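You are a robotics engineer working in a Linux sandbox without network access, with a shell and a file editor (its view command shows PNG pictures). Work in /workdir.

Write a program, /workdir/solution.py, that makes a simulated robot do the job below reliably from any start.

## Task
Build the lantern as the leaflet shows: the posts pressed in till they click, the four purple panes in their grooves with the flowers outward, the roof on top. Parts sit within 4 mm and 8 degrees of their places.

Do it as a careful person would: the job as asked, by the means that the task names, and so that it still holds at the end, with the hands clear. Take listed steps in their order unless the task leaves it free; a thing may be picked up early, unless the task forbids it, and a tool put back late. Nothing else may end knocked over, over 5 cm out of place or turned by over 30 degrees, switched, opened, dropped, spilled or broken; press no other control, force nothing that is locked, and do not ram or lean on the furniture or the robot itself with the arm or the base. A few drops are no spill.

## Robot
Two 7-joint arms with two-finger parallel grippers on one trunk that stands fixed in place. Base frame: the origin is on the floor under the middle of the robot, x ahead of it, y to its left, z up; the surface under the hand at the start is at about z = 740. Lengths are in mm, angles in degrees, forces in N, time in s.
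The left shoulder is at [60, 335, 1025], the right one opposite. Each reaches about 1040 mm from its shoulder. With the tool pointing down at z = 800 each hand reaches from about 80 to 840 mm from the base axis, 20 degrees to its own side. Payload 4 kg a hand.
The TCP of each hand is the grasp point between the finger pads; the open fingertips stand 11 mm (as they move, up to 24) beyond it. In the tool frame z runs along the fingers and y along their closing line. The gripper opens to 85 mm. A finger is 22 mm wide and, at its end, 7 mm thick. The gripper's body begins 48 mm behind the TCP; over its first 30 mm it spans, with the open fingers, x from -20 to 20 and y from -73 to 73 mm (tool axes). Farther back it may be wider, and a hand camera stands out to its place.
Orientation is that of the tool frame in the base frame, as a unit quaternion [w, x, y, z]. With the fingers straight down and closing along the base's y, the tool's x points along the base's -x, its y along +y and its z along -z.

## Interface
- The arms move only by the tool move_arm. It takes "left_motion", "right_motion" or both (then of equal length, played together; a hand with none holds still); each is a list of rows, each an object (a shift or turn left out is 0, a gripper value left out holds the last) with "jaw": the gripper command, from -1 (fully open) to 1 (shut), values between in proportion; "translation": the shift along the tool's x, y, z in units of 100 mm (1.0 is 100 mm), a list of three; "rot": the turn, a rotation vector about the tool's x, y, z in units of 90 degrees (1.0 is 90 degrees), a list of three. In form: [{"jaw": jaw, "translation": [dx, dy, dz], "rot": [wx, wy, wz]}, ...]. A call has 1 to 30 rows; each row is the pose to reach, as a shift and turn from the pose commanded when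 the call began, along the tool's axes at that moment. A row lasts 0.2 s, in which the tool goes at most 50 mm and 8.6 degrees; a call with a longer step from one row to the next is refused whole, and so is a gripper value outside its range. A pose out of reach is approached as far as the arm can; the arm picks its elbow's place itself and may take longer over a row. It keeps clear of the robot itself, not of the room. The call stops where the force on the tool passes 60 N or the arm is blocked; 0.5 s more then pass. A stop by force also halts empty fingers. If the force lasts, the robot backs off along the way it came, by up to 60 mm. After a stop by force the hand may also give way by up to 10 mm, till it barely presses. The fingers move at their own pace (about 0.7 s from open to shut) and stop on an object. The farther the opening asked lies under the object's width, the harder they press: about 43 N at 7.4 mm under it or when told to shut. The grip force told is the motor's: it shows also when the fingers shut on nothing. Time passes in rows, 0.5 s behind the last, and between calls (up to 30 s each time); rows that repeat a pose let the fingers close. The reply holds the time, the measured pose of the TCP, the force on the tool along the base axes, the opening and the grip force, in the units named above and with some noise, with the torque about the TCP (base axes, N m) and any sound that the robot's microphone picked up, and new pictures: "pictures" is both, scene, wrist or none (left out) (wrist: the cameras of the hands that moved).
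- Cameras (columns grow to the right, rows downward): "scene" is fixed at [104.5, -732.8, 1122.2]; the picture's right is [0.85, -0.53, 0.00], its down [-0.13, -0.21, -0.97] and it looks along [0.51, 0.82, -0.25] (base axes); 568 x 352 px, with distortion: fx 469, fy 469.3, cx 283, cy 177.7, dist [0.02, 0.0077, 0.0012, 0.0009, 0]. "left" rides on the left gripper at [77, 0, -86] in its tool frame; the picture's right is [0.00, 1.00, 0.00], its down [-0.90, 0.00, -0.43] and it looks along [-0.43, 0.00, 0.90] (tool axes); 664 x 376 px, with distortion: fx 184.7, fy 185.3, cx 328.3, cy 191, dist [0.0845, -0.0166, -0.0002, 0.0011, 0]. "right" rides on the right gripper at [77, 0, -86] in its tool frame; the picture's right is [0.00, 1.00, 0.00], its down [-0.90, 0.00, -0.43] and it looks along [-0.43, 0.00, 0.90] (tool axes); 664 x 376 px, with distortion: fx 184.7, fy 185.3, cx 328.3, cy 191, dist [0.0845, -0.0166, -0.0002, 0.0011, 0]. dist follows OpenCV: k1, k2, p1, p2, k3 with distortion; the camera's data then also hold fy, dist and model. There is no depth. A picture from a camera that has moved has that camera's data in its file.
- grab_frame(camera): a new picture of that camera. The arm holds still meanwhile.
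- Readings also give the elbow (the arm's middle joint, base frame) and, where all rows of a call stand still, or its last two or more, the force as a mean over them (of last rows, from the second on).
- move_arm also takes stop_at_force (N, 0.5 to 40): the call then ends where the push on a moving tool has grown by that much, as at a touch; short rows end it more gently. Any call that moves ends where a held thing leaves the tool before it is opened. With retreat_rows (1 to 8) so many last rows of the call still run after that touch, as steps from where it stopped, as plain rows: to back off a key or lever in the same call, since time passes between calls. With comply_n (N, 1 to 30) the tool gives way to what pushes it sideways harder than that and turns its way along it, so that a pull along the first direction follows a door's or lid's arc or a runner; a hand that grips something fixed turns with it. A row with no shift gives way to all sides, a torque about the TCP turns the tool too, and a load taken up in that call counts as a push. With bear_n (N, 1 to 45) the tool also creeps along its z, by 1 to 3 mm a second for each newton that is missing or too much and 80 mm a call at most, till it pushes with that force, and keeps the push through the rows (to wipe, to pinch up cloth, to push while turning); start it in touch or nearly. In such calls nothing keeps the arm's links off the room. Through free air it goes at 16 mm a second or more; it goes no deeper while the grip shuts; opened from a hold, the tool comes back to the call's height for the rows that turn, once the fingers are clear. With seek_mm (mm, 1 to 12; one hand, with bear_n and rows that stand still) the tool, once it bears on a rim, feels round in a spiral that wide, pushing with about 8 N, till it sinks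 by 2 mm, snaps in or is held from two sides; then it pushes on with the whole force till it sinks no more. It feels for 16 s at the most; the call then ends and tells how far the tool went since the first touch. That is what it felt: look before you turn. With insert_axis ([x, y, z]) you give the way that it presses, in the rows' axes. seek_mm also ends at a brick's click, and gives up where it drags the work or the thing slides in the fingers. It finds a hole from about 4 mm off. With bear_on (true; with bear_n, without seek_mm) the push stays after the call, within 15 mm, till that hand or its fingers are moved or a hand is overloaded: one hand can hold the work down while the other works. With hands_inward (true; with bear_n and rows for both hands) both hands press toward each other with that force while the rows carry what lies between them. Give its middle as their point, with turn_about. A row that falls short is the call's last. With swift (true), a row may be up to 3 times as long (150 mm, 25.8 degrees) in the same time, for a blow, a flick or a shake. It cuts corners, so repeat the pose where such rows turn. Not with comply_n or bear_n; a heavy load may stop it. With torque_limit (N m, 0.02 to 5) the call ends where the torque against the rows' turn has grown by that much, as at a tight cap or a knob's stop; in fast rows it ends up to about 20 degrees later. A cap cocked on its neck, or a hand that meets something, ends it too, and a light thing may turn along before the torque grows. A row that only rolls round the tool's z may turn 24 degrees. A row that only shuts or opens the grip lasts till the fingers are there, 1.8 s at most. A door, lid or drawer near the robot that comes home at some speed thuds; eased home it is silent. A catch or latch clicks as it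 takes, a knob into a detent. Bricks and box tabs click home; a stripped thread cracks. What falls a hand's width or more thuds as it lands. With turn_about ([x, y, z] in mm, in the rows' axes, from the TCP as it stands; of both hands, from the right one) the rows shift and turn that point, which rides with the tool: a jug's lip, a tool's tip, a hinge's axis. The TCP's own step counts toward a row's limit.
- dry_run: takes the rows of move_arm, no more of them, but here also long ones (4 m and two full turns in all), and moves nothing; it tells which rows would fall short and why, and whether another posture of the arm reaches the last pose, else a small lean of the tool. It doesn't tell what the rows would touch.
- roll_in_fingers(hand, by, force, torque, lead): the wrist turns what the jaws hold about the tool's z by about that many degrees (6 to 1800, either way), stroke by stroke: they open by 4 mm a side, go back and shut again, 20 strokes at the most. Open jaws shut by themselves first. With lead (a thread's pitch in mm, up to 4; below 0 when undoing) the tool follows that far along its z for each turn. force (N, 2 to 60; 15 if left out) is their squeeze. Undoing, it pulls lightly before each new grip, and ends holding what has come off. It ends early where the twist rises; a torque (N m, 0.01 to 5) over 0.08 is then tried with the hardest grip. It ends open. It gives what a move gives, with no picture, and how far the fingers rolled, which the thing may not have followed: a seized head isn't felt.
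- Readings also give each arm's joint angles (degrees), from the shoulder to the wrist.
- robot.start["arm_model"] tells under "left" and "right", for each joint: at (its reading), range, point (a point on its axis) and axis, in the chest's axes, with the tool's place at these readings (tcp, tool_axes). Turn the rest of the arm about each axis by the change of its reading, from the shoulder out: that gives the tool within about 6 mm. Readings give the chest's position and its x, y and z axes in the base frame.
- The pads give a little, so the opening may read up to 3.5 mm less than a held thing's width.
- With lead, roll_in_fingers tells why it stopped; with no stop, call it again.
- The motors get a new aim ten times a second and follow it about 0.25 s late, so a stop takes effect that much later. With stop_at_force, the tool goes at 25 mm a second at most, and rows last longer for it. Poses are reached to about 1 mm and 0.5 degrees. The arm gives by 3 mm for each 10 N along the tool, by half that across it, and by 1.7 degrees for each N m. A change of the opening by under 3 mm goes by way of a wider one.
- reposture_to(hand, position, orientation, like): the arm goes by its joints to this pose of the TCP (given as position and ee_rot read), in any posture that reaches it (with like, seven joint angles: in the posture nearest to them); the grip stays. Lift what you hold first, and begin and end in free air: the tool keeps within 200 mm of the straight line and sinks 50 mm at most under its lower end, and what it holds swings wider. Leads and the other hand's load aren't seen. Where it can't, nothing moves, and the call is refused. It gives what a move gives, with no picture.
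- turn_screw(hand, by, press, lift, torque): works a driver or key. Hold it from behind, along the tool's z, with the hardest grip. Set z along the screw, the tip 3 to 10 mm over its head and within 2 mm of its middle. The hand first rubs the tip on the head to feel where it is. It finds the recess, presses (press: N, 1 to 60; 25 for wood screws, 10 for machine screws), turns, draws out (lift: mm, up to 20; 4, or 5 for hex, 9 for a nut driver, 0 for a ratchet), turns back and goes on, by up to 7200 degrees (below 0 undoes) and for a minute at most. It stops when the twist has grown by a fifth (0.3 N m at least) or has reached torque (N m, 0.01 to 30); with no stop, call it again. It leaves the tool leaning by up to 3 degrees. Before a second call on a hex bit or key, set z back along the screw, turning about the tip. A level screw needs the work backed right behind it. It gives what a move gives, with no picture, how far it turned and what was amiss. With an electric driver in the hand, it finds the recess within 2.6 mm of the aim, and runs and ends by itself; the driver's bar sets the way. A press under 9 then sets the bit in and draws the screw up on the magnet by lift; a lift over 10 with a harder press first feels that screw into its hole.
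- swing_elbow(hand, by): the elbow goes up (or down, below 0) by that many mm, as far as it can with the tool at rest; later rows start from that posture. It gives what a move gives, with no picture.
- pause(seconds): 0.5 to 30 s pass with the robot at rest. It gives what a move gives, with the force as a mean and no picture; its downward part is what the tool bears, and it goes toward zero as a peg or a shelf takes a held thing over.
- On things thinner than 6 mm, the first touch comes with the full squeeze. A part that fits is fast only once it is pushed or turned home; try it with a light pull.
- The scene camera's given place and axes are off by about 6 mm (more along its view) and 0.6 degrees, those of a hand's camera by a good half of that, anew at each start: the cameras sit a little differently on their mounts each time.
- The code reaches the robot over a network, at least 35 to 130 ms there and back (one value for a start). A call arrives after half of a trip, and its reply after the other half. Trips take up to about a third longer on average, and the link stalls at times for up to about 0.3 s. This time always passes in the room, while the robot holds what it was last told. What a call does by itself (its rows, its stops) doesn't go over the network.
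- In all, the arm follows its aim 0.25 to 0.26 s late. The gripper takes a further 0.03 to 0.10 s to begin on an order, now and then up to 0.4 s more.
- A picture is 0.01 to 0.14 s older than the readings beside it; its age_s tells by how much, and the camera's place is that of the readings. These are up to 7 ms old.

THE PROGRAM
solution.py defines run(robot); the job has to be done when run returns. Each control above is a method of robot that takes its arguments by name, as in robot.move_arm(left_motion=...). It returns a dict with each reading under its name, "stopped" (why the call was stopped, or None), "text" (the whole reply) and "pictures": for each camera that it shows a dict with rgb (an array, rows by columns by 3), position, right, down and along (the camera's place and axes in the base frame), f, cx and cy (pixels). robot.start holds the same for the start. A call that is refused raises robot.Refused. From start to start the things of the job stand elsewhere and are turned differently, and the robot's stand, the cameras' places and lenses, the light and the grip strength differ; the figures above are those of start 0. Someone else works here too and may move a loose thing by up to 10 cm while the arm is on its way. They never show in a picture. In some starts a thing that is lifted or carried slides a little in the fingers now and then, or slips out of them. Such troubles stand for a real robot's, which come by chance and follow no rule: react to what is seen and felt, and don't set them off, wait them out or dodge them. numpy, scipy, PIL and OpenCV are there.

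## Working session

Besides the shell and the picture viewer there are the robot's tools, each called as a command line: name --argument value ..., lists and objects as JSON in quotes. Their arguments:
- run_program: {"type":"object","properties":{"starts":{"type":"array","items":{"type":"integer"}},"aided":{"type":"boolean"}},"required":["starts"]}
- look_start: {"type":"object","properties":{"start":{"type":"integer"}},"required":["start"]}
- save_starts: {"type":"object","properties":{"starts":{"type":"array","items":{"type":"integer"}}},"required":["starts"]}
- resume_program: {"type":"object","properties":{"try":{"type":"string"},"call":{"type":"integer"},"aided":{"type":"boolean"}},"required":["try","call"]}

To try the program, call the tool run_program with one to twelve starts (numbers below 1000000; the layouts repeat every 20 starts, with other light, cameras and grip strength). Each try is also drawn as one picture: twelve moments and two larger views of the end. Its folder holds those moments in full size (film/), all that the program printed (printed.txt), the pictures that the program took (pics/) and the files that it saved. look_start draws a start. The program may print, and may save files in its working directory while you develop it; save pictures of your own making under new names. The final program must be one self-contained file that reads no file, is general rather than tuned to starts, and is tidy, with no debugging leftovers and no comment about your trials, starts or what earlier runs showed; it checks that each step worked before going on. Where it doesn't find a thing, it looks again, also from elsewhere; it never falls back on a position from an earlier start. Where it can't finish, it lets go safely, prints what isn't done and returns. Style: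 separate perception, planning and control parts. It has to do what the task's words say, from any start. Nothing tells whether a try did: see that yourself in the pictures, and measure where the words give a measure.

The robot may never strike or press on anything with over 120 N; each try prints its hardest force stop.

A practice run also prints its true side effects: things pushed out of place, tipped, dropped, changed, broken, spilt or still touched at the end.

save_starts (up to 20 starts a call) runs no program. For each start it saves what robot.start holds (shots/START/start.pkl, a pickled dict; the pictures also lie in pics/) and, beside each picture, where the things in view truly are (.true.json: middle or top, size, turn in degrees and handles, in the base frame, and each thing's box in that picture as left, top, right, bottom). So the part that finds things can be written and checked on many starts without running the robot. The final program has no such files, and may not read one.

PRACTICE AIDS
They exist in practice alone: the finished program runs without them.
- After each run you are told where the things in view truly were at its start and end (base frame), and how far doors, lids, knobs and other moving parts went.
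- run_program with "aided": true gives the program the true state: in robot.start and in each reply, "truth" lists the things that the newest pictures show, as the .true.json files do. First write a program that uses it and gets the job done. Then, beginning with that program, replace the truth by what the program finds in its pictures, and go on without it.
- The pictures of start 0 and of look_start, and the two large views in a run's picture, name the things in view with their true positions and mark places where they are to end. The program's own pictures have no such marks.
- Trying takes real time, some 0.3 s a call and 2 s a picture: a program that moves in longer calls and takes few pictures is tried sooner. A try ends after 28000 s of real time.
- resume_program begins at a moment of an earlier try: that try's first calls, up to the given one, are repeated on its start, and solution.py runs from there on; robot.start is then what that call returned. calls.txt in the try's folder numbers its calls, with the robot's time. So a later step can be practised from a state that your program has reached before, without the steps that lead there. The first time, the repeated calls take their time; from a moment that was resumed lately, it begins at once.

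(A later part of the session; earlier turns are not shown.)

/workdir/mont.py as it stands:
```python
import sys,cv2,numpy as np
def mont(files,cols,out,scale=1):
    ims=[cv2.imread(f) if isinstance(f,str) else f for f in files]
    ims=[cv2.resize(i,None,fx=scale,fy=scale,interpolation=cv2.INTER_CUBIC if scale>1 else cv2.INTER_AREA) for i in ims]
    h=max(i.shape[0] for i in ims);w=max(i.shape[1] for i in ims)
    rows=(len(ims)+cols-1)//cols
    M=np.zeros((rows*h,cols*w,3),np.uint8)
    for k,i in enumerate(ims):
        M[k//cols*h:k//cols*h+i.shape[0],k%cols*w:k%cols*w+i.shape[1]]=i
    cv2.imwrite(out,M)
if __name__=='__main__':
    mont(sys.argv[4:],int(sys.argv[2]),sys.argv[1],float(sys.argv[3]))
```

```bash
cd /workdir; cat > dev/ba0.py <<'E'
import pickle,numpy as np,cv2,sys
from scipy.spatial.transform import Rotation as Rot
from scipy.optimize import least_squares
sys.path.insert(0,'/workdir')
from mont import mont
np.set_printoptions(precision=3,suppress=True,linewidth=200)
L=pickle.load(open('runs/005_start0/log.pkl','rb'))
def proj(p,P,m):
    C=np.c_[p['right'],p['down'],p['along']];C=Rot.from_matrix(C).as_matrix()
    Q=((P-p['position'])@C-m[:3])@Rot.from_rotvec(m[3:6],degrees=True).as_matrix()
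    x,y=Q[:,0]/Q[:,2],Q[:,1]/Q[:,2];r2=x*x+y*y;k1,k2,p1,p2,k3=p['dist']
    g=1+(k1+m[9]*.01)*r2+k2*r2*r2
    return np.c_[(p['f']+m[6])*(x*g+2*p1*x*y+p2*(r2+2*x*x))+p['cx']+m[7],(p['fy']+m[6])*(y*g+p1*(r2+2*y*y)+2*p2*x*y)+p['cy']+m[8]]
def sq(x,half,z,t):
    P=[]
    for k in range(4):
        R=Rot.from_euler('z',x[2]+90*k,degrees=True).as_matrix()
        P.append(np.c_[np.full(len(t),half),t,np.full(len(t),z)]@R.T+[x[0],x[1],0])
    return np.vstack(P)
t=np.linspace(-76,76,60)
def samp(img,uv):
    return cv2.remap(img,uv[...,0].astype(np.float32),uv[...,1].astype(np.float32),cv2.INTER_CUBIC,borderMode=cv2.BORDER_REPLICATE)
def solve(side,free):
    V=[o['pictures'][s] for tag,s,o in L if s==side]
    x=np.r_[542,14,-49,758,80,np.zeros(10)]
    for r in (8,5,3,2,2):
        M=[]
        for p in V:
            img=p['rgb'].astype(np.float32).mean(2)
            P=sq(x,x[4],x[3],t);uv=proj(p,P,x[5:]);tv=proj(p,sq(x,x[4],x[3],t+1),x[5:])-uv
            n=np.c_[tv[:,1],-tv[:,0]];n/=np.linalg.norm(n,axis=1)[:,None]
            out=sq(x,x[4]+1,x[3],t)-P
            n*=np.sign(((proj(p,P+out,x[5:])-uv)*n).sum(1))[:,None]
            ok=(((p['position']-P)*out).sum(1)<0)&(uv[:,1]>6)&(uv[:,1]<210)
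            s=np.arange(-r,r+.01,.25)
            g=samp(img,uv[:,None]+n[:,None]*(s[None,:,None]+.8))-samp(img,uv[:,None]+n[:,None]*(s[None,:,None]-.8))
            k=g[:,1:-1].argmax(1)+1;i=np.arange(len(k));a,b,c=g[i,k-1],g[i,k],g[i,k+1]
            d=s[k]+.25*np.clip(.5*(a-c)/(a-2*b+c-1e-9),-1,1)
            ok&=b>15
            M.append((ok,uv+n*d[:,None],n))
        def res(y,parts=False):
            z=x.copy();z[free]=y
            o=[((proj(p,sq(z,z[4],z[3],t),z[5:])-q)*n).sum(1)[ok] for p,(ok,q,n) in zip(V,M)]
            return o if parts else np.concatenate(o)
        S=least_squares(res,x[free],loss='soft_l1',f_scale=.3);x[free]=S.x
    print(side,x,'mad',np.median(abs(S.fun)).round(3),[round(float(np.median(abs(a))),2) for a in res(S.x,True)])
    return x,V
for side in ('left','right'):
    solve(side,list(range(15)))
    solve(side,list(range(11)))
    solve(side,[0,1,2,3,5,6,7,8,9,10])
    x,V=solve(side,[0,1,2,3,5,6,7,8,9,10,12,13])
    pickle.dump(x,open(f'dev/ba_{side}.pkl','wb'))
ims=[]
for p in V[1:9]:
    g=np.arange(-90,90,.2);X,Y=np.meshgrid(g,g)
    P=np.c_[X.ravel(),Y.ravel(),np.full(X.size,x[3])]@Rot.from_euler('z',x[2],degrees=True).as_matrix().T+[x[0],x[1],0]
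    ims.append(samp(p['rgb'],proj(p,P,x[5:]).reshape(900,900,2)))
im=np.median(ims,0).astype(np.uint8)[...,::-1].copy()
im=np.clip(im*1.5,0,255).astype(np.uint8)
for k in range(-80,81,5):
    a=int((k+90)*5);cv2.line(im,(a,0),(a,12 if k%10 else 25),(255,0,0));cv2.line(im,(a,445),(a,455 if k%10 else 465),(255,0,0));cv2.line(im,(a,150),(a,170 if k%10 else 180),(255,0,0))
cv2.imwrite('v/a.png',im)
E
timeout 300 python3 dev/ba0.py
```

```text
left [542.1    13.392 -48.668 758.26   81.811   0.021   1.471  -4.727   0.112  -0.049  -0.382  -3.144  -0.429  -1.664  -0.677] mad 0.141 [0.15, 0.11, 0.17, 0.16, 0.09, 0.15, 0.11, 0.2, 0.15, 0.15]
left [542.098  13.409 -48.54  757.603  80.443  -0.061   1.126  -4.699  -0.246   0.097  -0.477   0.      0.      0.      0.   ] mad 0.153 [0.15, 0.13, 0.17, 0.16, 0.09, 0.14, 0.18, 0.21, 0.18, 0.16]
left [542.109  13.417 -48.505 757.659  80.     -0.094   0.902  -3.803  -0.276   0.113  -0.508   0.      0.      0.      0.   ] mad 0.161 [0.19, 0.14, 0.17, 0.17, 0.13, 0.16, 0.14, 0.21, 0.15, 0.15]
left [542.101  13.401 -48.636 757.789  80.      0.023   0.915  -3.791  -0.168  -0.031  -0.415   0.     -0.399  -0.45    0.   ] mad 0.163 [0.18, 0.15, 0.19, 0.17, 0.12, 0.17, 0.14, 0.21, 0.15, 0.17]
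right [542.13   13.74  -48.844 756.764  79.329   4.047   1.523   4.023  -0.546   0.13   -0.237   1.691  -0.127   0.587  -0.431] mad 0.146 [0.11, 0.12, 0.15, 0.16, 0.08, 0.19, 0.21, 0.22, 0.16, 0.12]
right [542.129  13.728 -48.839 756.929  80.272   4.01    1.903   3.126  -0.37    0.18   -0.231   0.      0.      0.      0.   ] mad 0.141 [0.11, 0.11, 0.19, 0.15, 0.1, 0.23, 0.21, 0.23, 0.15, 0.09]
right [542.127  13.725 -48.813 757.104  80.      3.963   1.766   3.509  -0.402   0.192  -0.253   0.      0.      0.      0.   ] mad 0.147 [0.11, 0.1, 0.2, 0.16, 0.1, 0.24, 0.22, 0.19, 0.15, 0.1]
right [542.132  13.728 -48.799 757.267  80.      4.041   1.758   3.589  -0.249   0.128  -0.284   0.     -0.215  -0.665   0.   ] mad 0.146 [0.11, 0.11, 0.2, 0.14, 0.1, 0.22, 0.18, 0.22, 0.16, 0.13]
```

View /workdir/v/a.png

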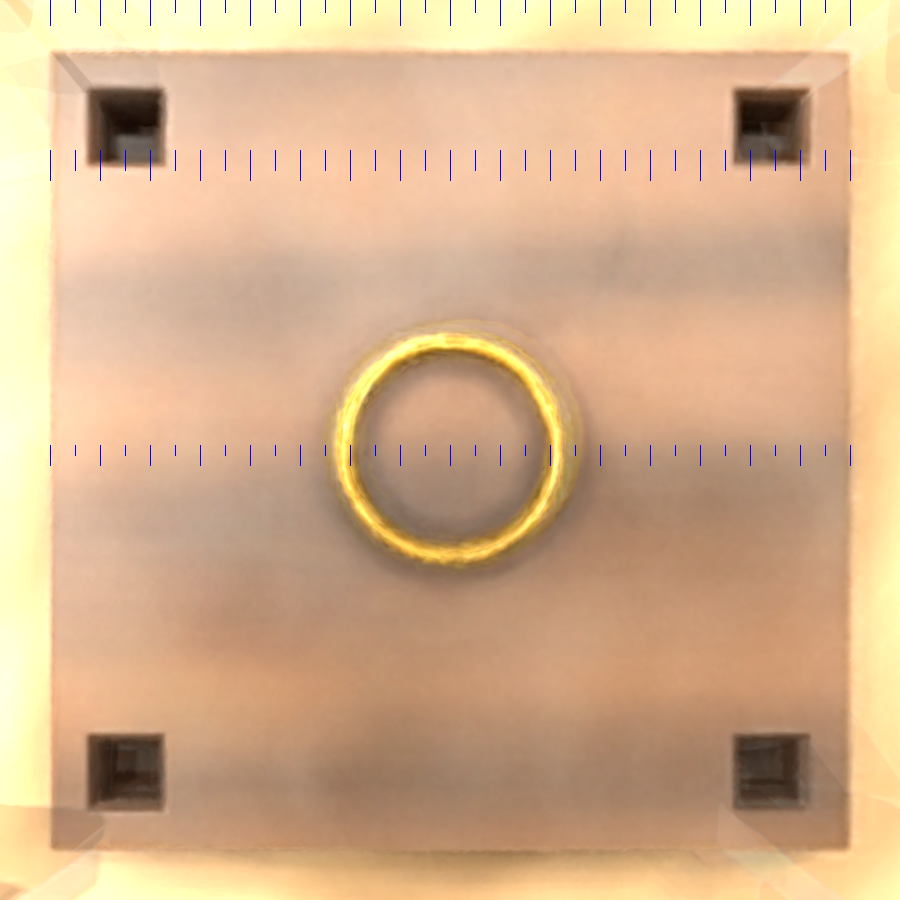

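```bash
cd /workdir; df -h . | tail -1; cat > dev/meas.py <<'E'
import pickle,numpy as np,cv2,sys
from scipy.spatial.transform import Rotation as Rot
sys.path.insert(0,'/workdir')
from mont import mont
np.set_printoptions(precision=2,suppress=True,linewidth=200)
src=open('dev/ba0.py').read()
exec(src[src.index('def proj'):src.index('def solve')])
L=pickle.load(open('runs/004_start0/log.pkl','rb'))
M={s:pickle.load(open(f'dev/ba_{s}.pkl','rb'))[5:] for s in('left','right')}
def plane(p,m,o,u,v,ur,vr,res=.1,tick=5):
    U,V=np.meshgrid(np.arange(*ur,res),np.arange(*vr,res))
    P=np.array(o)+U.reshape(-1,1)*u+V.reshape(-1,1)*v
    im=samp(p['rgb'],proj(p,P,m).reshape(*U.shape,2))[...,::-1].copy()
    ov=im.copy()
    for k in range(int(np.ceil(ur[0]/tick))*tick,int(ur[1]),tick): cv2.line(ov,(int((k-ur[0])/res),0),(int((k-ur[0])/res),9999),(255,0,0) if k else (0,0,255))
    for k in range(int(np.ceil(vr[0]/tick))*tick,int(vr[1]),tick): cv2.line(ov,(0,int((k-vr[0])/res)),(9999,int((k-vr[0])/res)),(255,0,0) if k else (0,0,255))
    return cv2.addWeighted(im,.7,ov,.3,0)
def ax(d): return np.array([np.cos(np.radians(d)),np.sin(np.radians(d)),0])
Z=np.array([0,0,1.])
if __name__=='__main__':
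    V=[o['pictures'][s] for t,s,o in L if t=='post']
    m=M['left'];u,v=ax(-7),ax(83)
    ims=[plane(p,m,[405,297,884],u,v,(-15,15),(-15,15),.075) for p in V]
    ims+=[plane(p,m,[414,372,884],u,v,(-15,15),(-15,15),.075) for p in V[:3]]
    ims+=[plane(V[0],m,[480,288,884],u,v,(-15,15),(-15,15),.075)]
    c=np.array([414,372,884.])
    ims+=[plane(V[0],m,c-9*v,u,-Z,(-15,15),(-5,25),.075),plane(V[0],m,c,u,-Z,(-15,15),(-15,15),.075),plane(V[0],m,np.array([480,288,884])-9*u,v,-Z,(-15,15),(-5,25),.075),plane(V[1],m,np.array([480,288,884])-9*u,v,-Z,(-15,15),(-5,25),.075)]
    mont(ims,4,'v/a.png')
E
timeout 100 python3 dev/meas.py
```

```text
/dev/vda        252G  1.5G   80G   2% /
```

View /workdir/v/a.png

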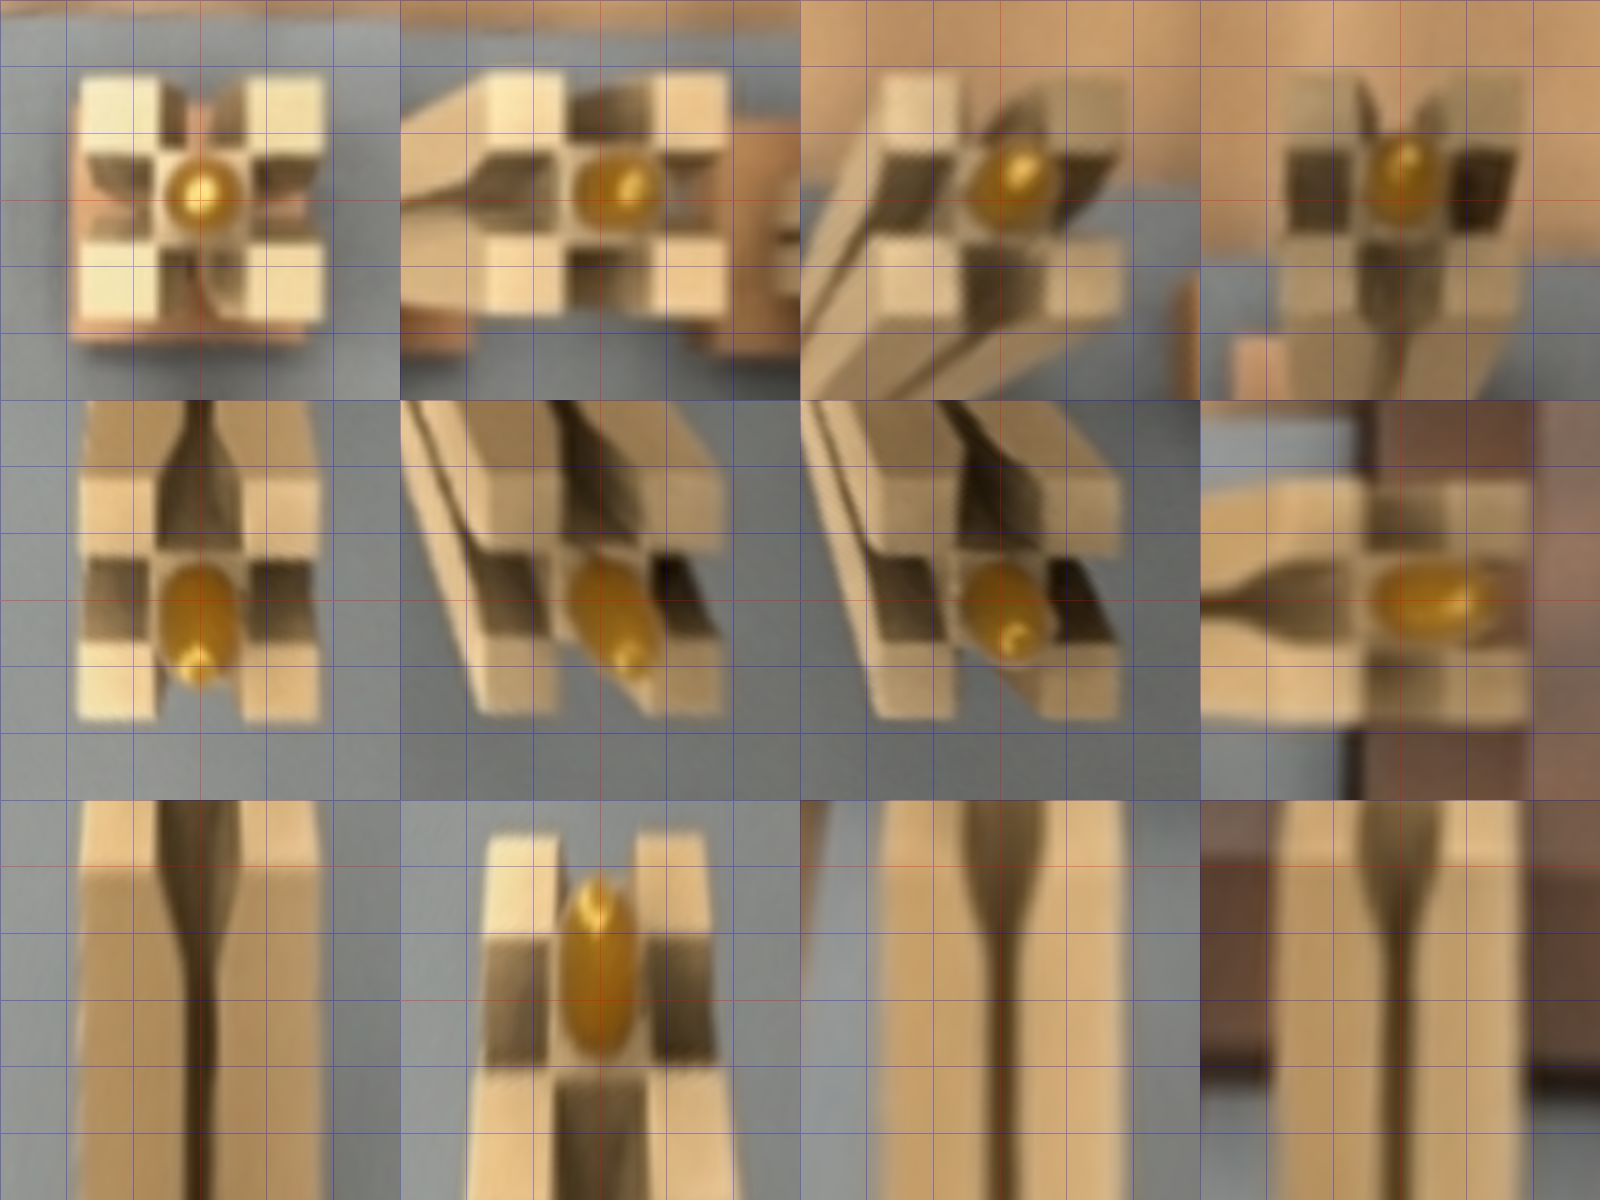

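```bash
cd /workdir; cat > dev/m2.py <<'E'
from meas import *
g=lambda tag:[o['pictures'][s] for t,s,o in L if t==tag]
m=M['left'];u,v=ax(-5),ax(85)
R=g('roof');P=g('post');C=g('candle');S=g('shade')
ims=[]
for p in (R[0],R[1],P[3]):
    ims.append(plane(p,m,[643,267,758],u,v,(-90,90),(-90,90),.3,10))
def side(p,m,c,ur,vr,res,tick=5):
    d=np.array(c)-p['position'];d[2]=0;d/=np.linalg.norm(d)
    print('elev',np.degrees(np.arcsin((p['position'][2]-c[2])/np.linalg.norm(p['position']-c))))
    return plane(p,m,c,np.cross(d,Z),-Z,ur,vr,res,tick)
ims.append(side(P[3],m,[643,267,748],(-30,30),(-55,5),.1))
ims.append(side(R[1],m,[382,110,740],(-30,30),(-50,10),.1) if 0 else side(g('base')[0],m,[382,110,740],(-30,30),(-50,10),.1))
ims.append(side(P[3],m,[382,110,740],(-30,30),(-50,10),.1))
ims.append(plane(C[0],m,[382,110,762],u,v,(-30,30),(-30,30),.1))
ims.append(plane(C[1],m,[382,110,762],u,v,(-30,30),(-30,30),.1))
ims.append(plane(S[0],m,[611,491,808],u,v,(-30,30),(-30,30),.1))
mont(ims,3,'v/a.png',.85)
E
cd /workdir; PYTHONPATH=dev timeout 100 python3 dev/m2.py
```

```text
Traceback (most recent call last):
  File "/workdir/dev/m2.py", line 1, in <module>
    from meas import *
  File "/workdir/dev/meas.py", line 1, in <module>
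    import pickle,numpy as np,cv2,sys
ModuleNotFoundError: No module named 'cv2'
```

View /workdir/v/a.png

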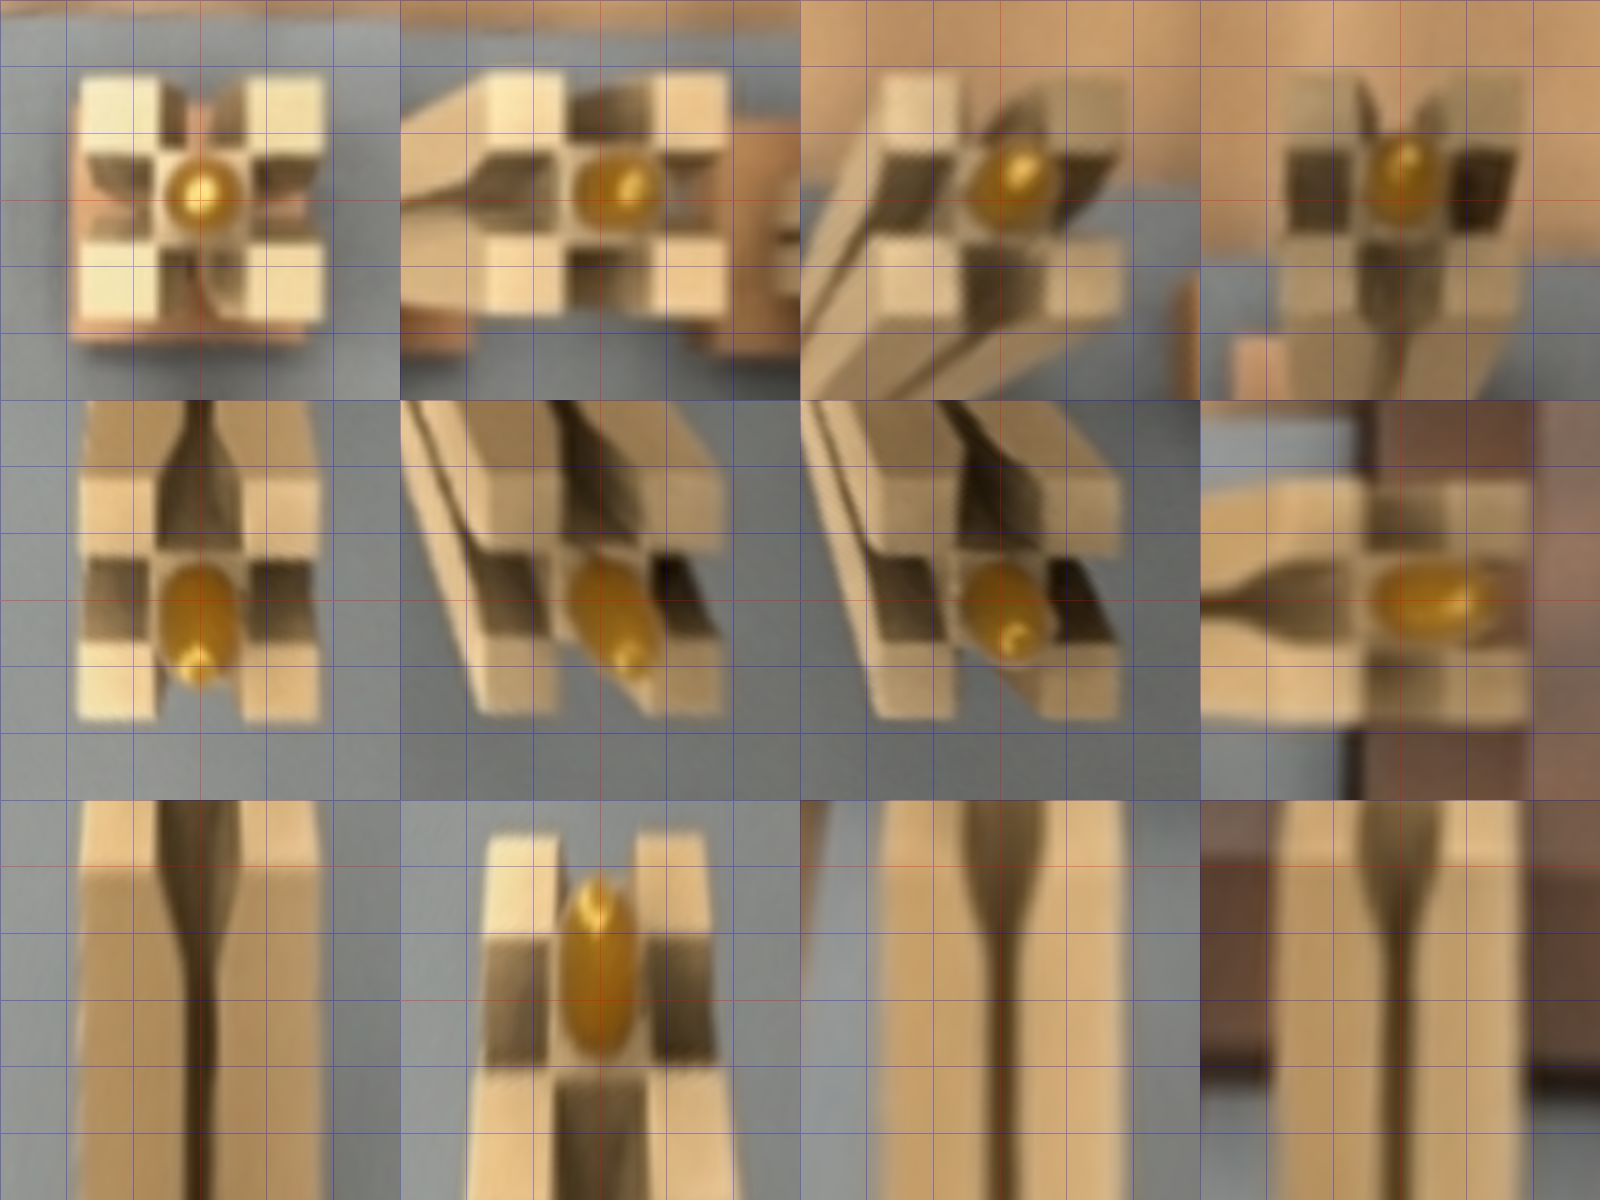

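```bash
cd /workdir; timeout 100 python3 dev/m2.py && cp v/a.png v/c.png
```

```text
elev 44.89195063250011
elev 51.519694428272174
elev 48.65882140941861
```

View /workdir/v/c.png

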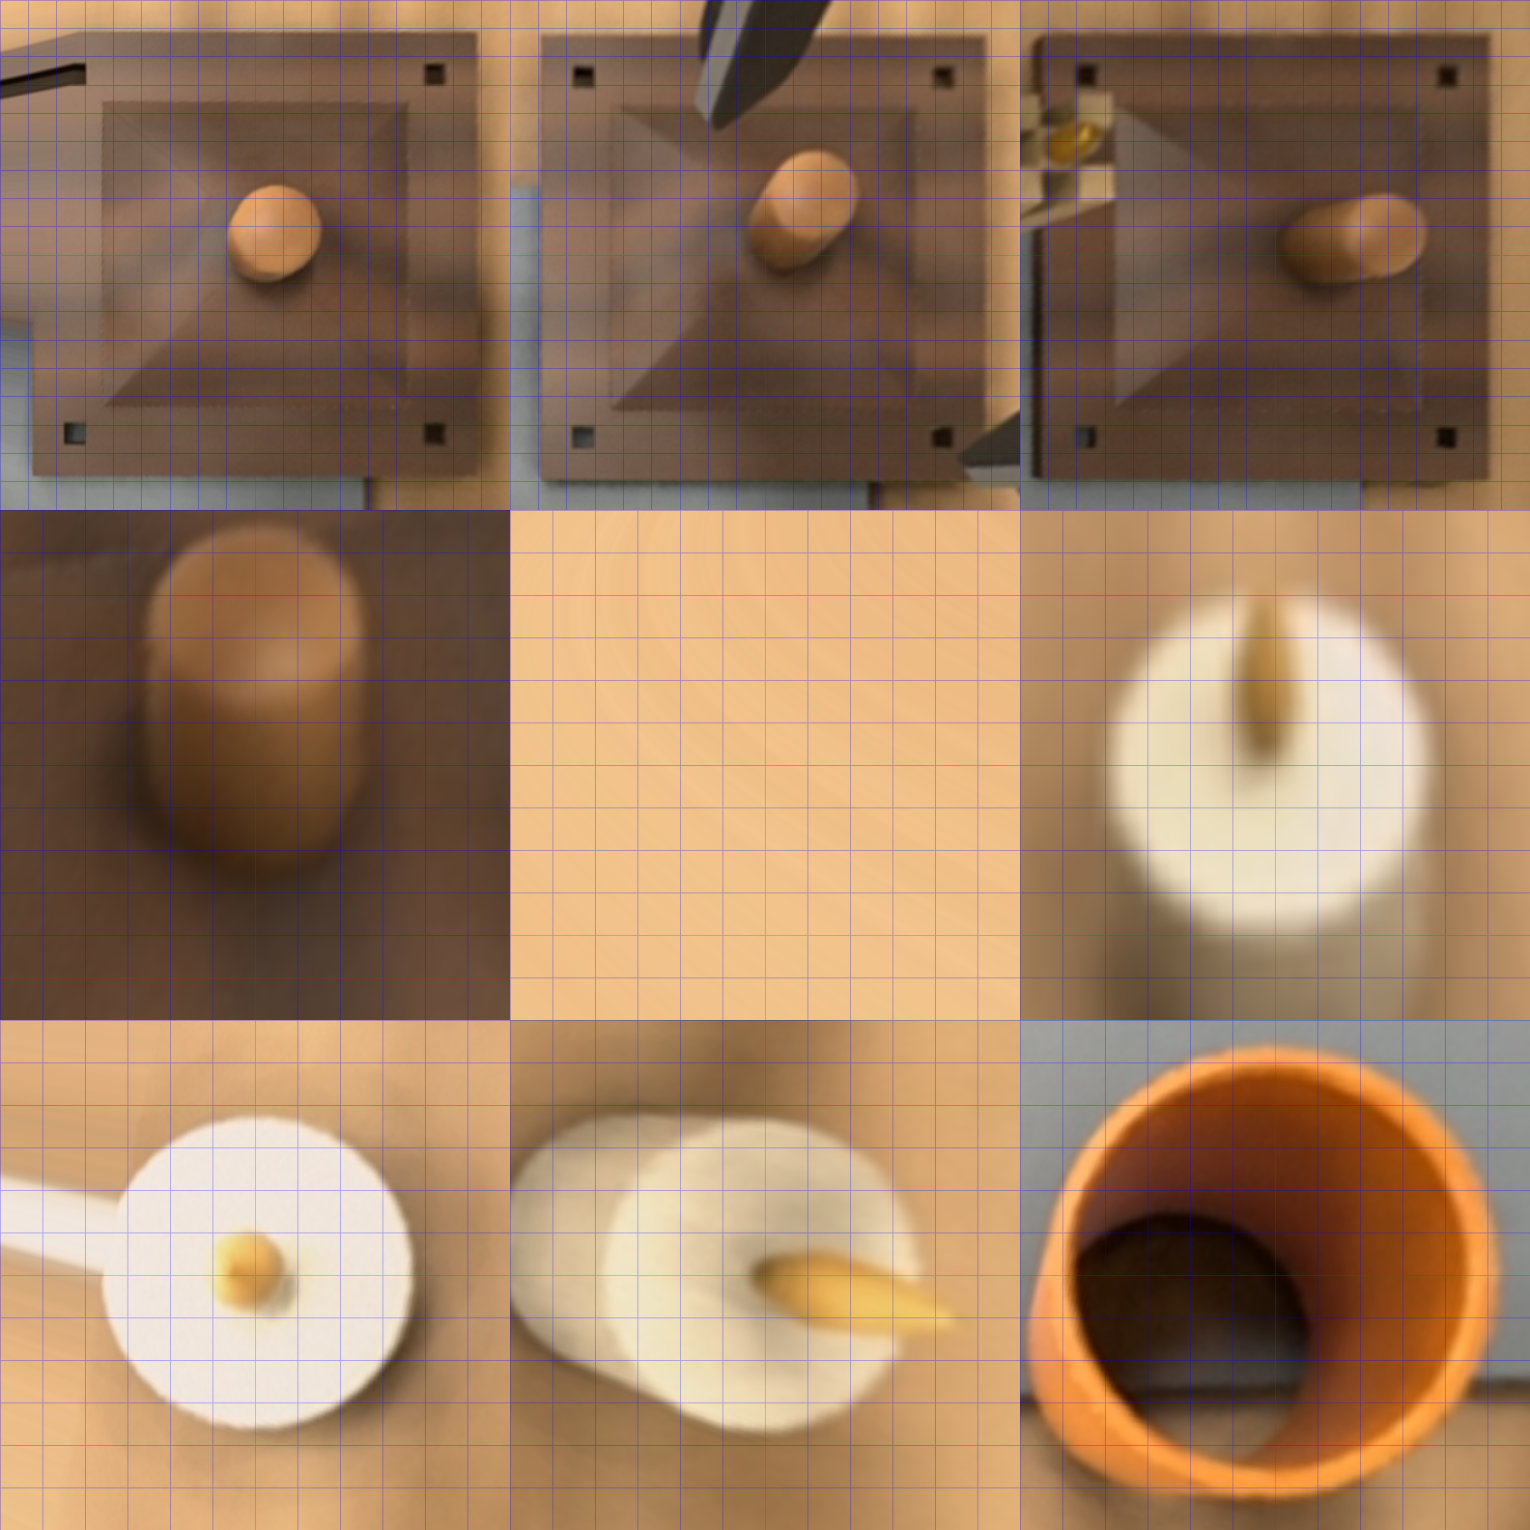

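```bash
cd /workdir; cat > dev/layouts.py <<'E'
import json,numpy as np
def layout(i):
    d={}
    for c in ['scene','left','right']:
        for t in json.load(open(f'/workdir/shots/{i}/pics/000_{c}.true.json'))['things']:
            d[(t['name'],tuple(t['centre']))]=t
    o={}
    for t in d.values(): o.setdefault(t['name'],[]).append(t)
    return o
if __name__=='__main__':
  Ls,Rs=np.array([60,335]),np.array([60,-335])
  for i in range(20):
    o=layout(i);b=o['lantern base'][0];c=np.array(b['centre'][:2]);y=b['yaw']
    u=lambda a:np.array([np.cos(np.radians(a)),np.sin(np.radians(a))])
    so=[c+91.5*u(y+45+90*k) for k in range(4)];si=[c+64.7*u(y+90*k) for k in range(4)]
    f=lambda P,S:sorted(int(np.linalg.norm(np.array(p)[:2]-S)) for p in P)
    g=lambda n:[t['centre'] for t in o[n]]
    print(i,'sockL',f(so,Ls)[2:],'sideR',f(si,Rs)[2:],'cL',f([c],Ls),'cR',f([c],Rs),'roofL',f(g('lantern roof'),Ls),'paneR',f(g('purple pane'),Rs)[3:],'postR',f(g('grooved post'),Rs),'cand',f(g('battery candle'),Ls),'shade',f(g('amber shade'),Ls))
E
python3 dev/layouts.py
```

```text
0 sockL [629, 660] sideR [604, 659] cL [579] cR [595] roofL [586] paneR [579] postR [720, 751, 790, 819] cand [392] shade [572]
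1 sockL [485, 523] sideR [496, 525] cL [439] cR [465] roofL [477] paneR [474] postR [678, 705, 748, 774] cand [321] shade [416]
2 sockL [689, 736] sideR [633, 690] cL [650] cR [626] roofL [659] paneR [627] postR [709, 753, 774, 814] cand [621] shade [617]
3 sockL [610, 648] sideR [700, 753] cL [564] cR [689] roofL [693] paneR [663] postR [811, 851, 876, 914] cand [431] shade [575]
4 sockL [617, 671] sideR [594, 594] cL [583] cR [547] roofL [647] paneR [632] postR [632, 679, 694, 737] cand [499] shade [603]
5 sockL [652, 698] sideR [537, 592] cL [612] cR [528] roofL [606] paneR [638] postR [686, 733, 747, 791] cand [625] shade [389]
6 sockL [544, 570] sideR [513, 564] cL [490] cR [500] roofL [474] paneR [506] postR [650, 682, 720, 749] cand [429] shade [381]
7 sockL [541, 570] sideR [608, 634] cL [489] cR [576] roofL [575] paneR [578] postR [675, 712, 742, 777] cand [462] shade [488]
8 sockL [653, 738] sideR [671, 711] cL [647] cR [649] roofL [623] paneR [609] postR [732, 776, 795, 836] cand [380] shade [527]
9 sockL [488, 532] sideR [581, 623] cL [446] cR [561] roofL [550] paneR [518] postR [653, 687, 723, 753] cand [356] shade [298]
10 sockL [656, 722] sideR [711, 769] cL [632] cR [704] roofL [664] paneR [653] postR [746, 775, 817, 843] cand [428] shade [549]
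11 sockL [609, 664] sideR [637, 692] cL [576] cR [627] roofL [621] paneR [643] postR [768, 811, 832, 872] cand [536] shade [418]
12 sockL [562, 583] sideR [496, 551] cL [505] cR [486] roofL [453] paneR [438] postR [588, 619, 659, 686] cand [283] shade [347]
13 sockL [523, 568] sideR [562, 605] cL [482] cR [542] roofL [581] paneR [537] postR [646, 695, 705, 751] cand [329] shade [386]
14 sockL [522, 595] sideR [437, 454] cL [504] cR [398] roofL [411] paneR [443] postR [588, 619, 659, 686] cand [245] shade [305]
15 sockL [607, 647] sideR [617, 627] cL [563] cR [575] roofL [626] paneR [626] postR [771, 814, 834, 874] cand [527] shade [602]
16 sockL [531, 599] sideR [629, 636] cL [508] cR [585] roofL [524] paneR [569] postR [685, 728, 749, 789] cand [563] shade [406]
17 sockL [711, 764] sideR [590, 599] cL [676] cR [547] roofL [588] paneR [585] postR [602, 646, 665, 706] cand [483] shade [451]
18 sockL [624, 658] sideR [598, 655] cL [576] cR [591] roofL [628] paneR [595] postR [693, 739, 757, 799] cand [426] shade [492]
19 sockL [574, 618] sideR [582, 635] cL [532] cR [571] roofL [535] paneR [524] postR [687, 725, 755, 789] cand [248] shade [441]
```

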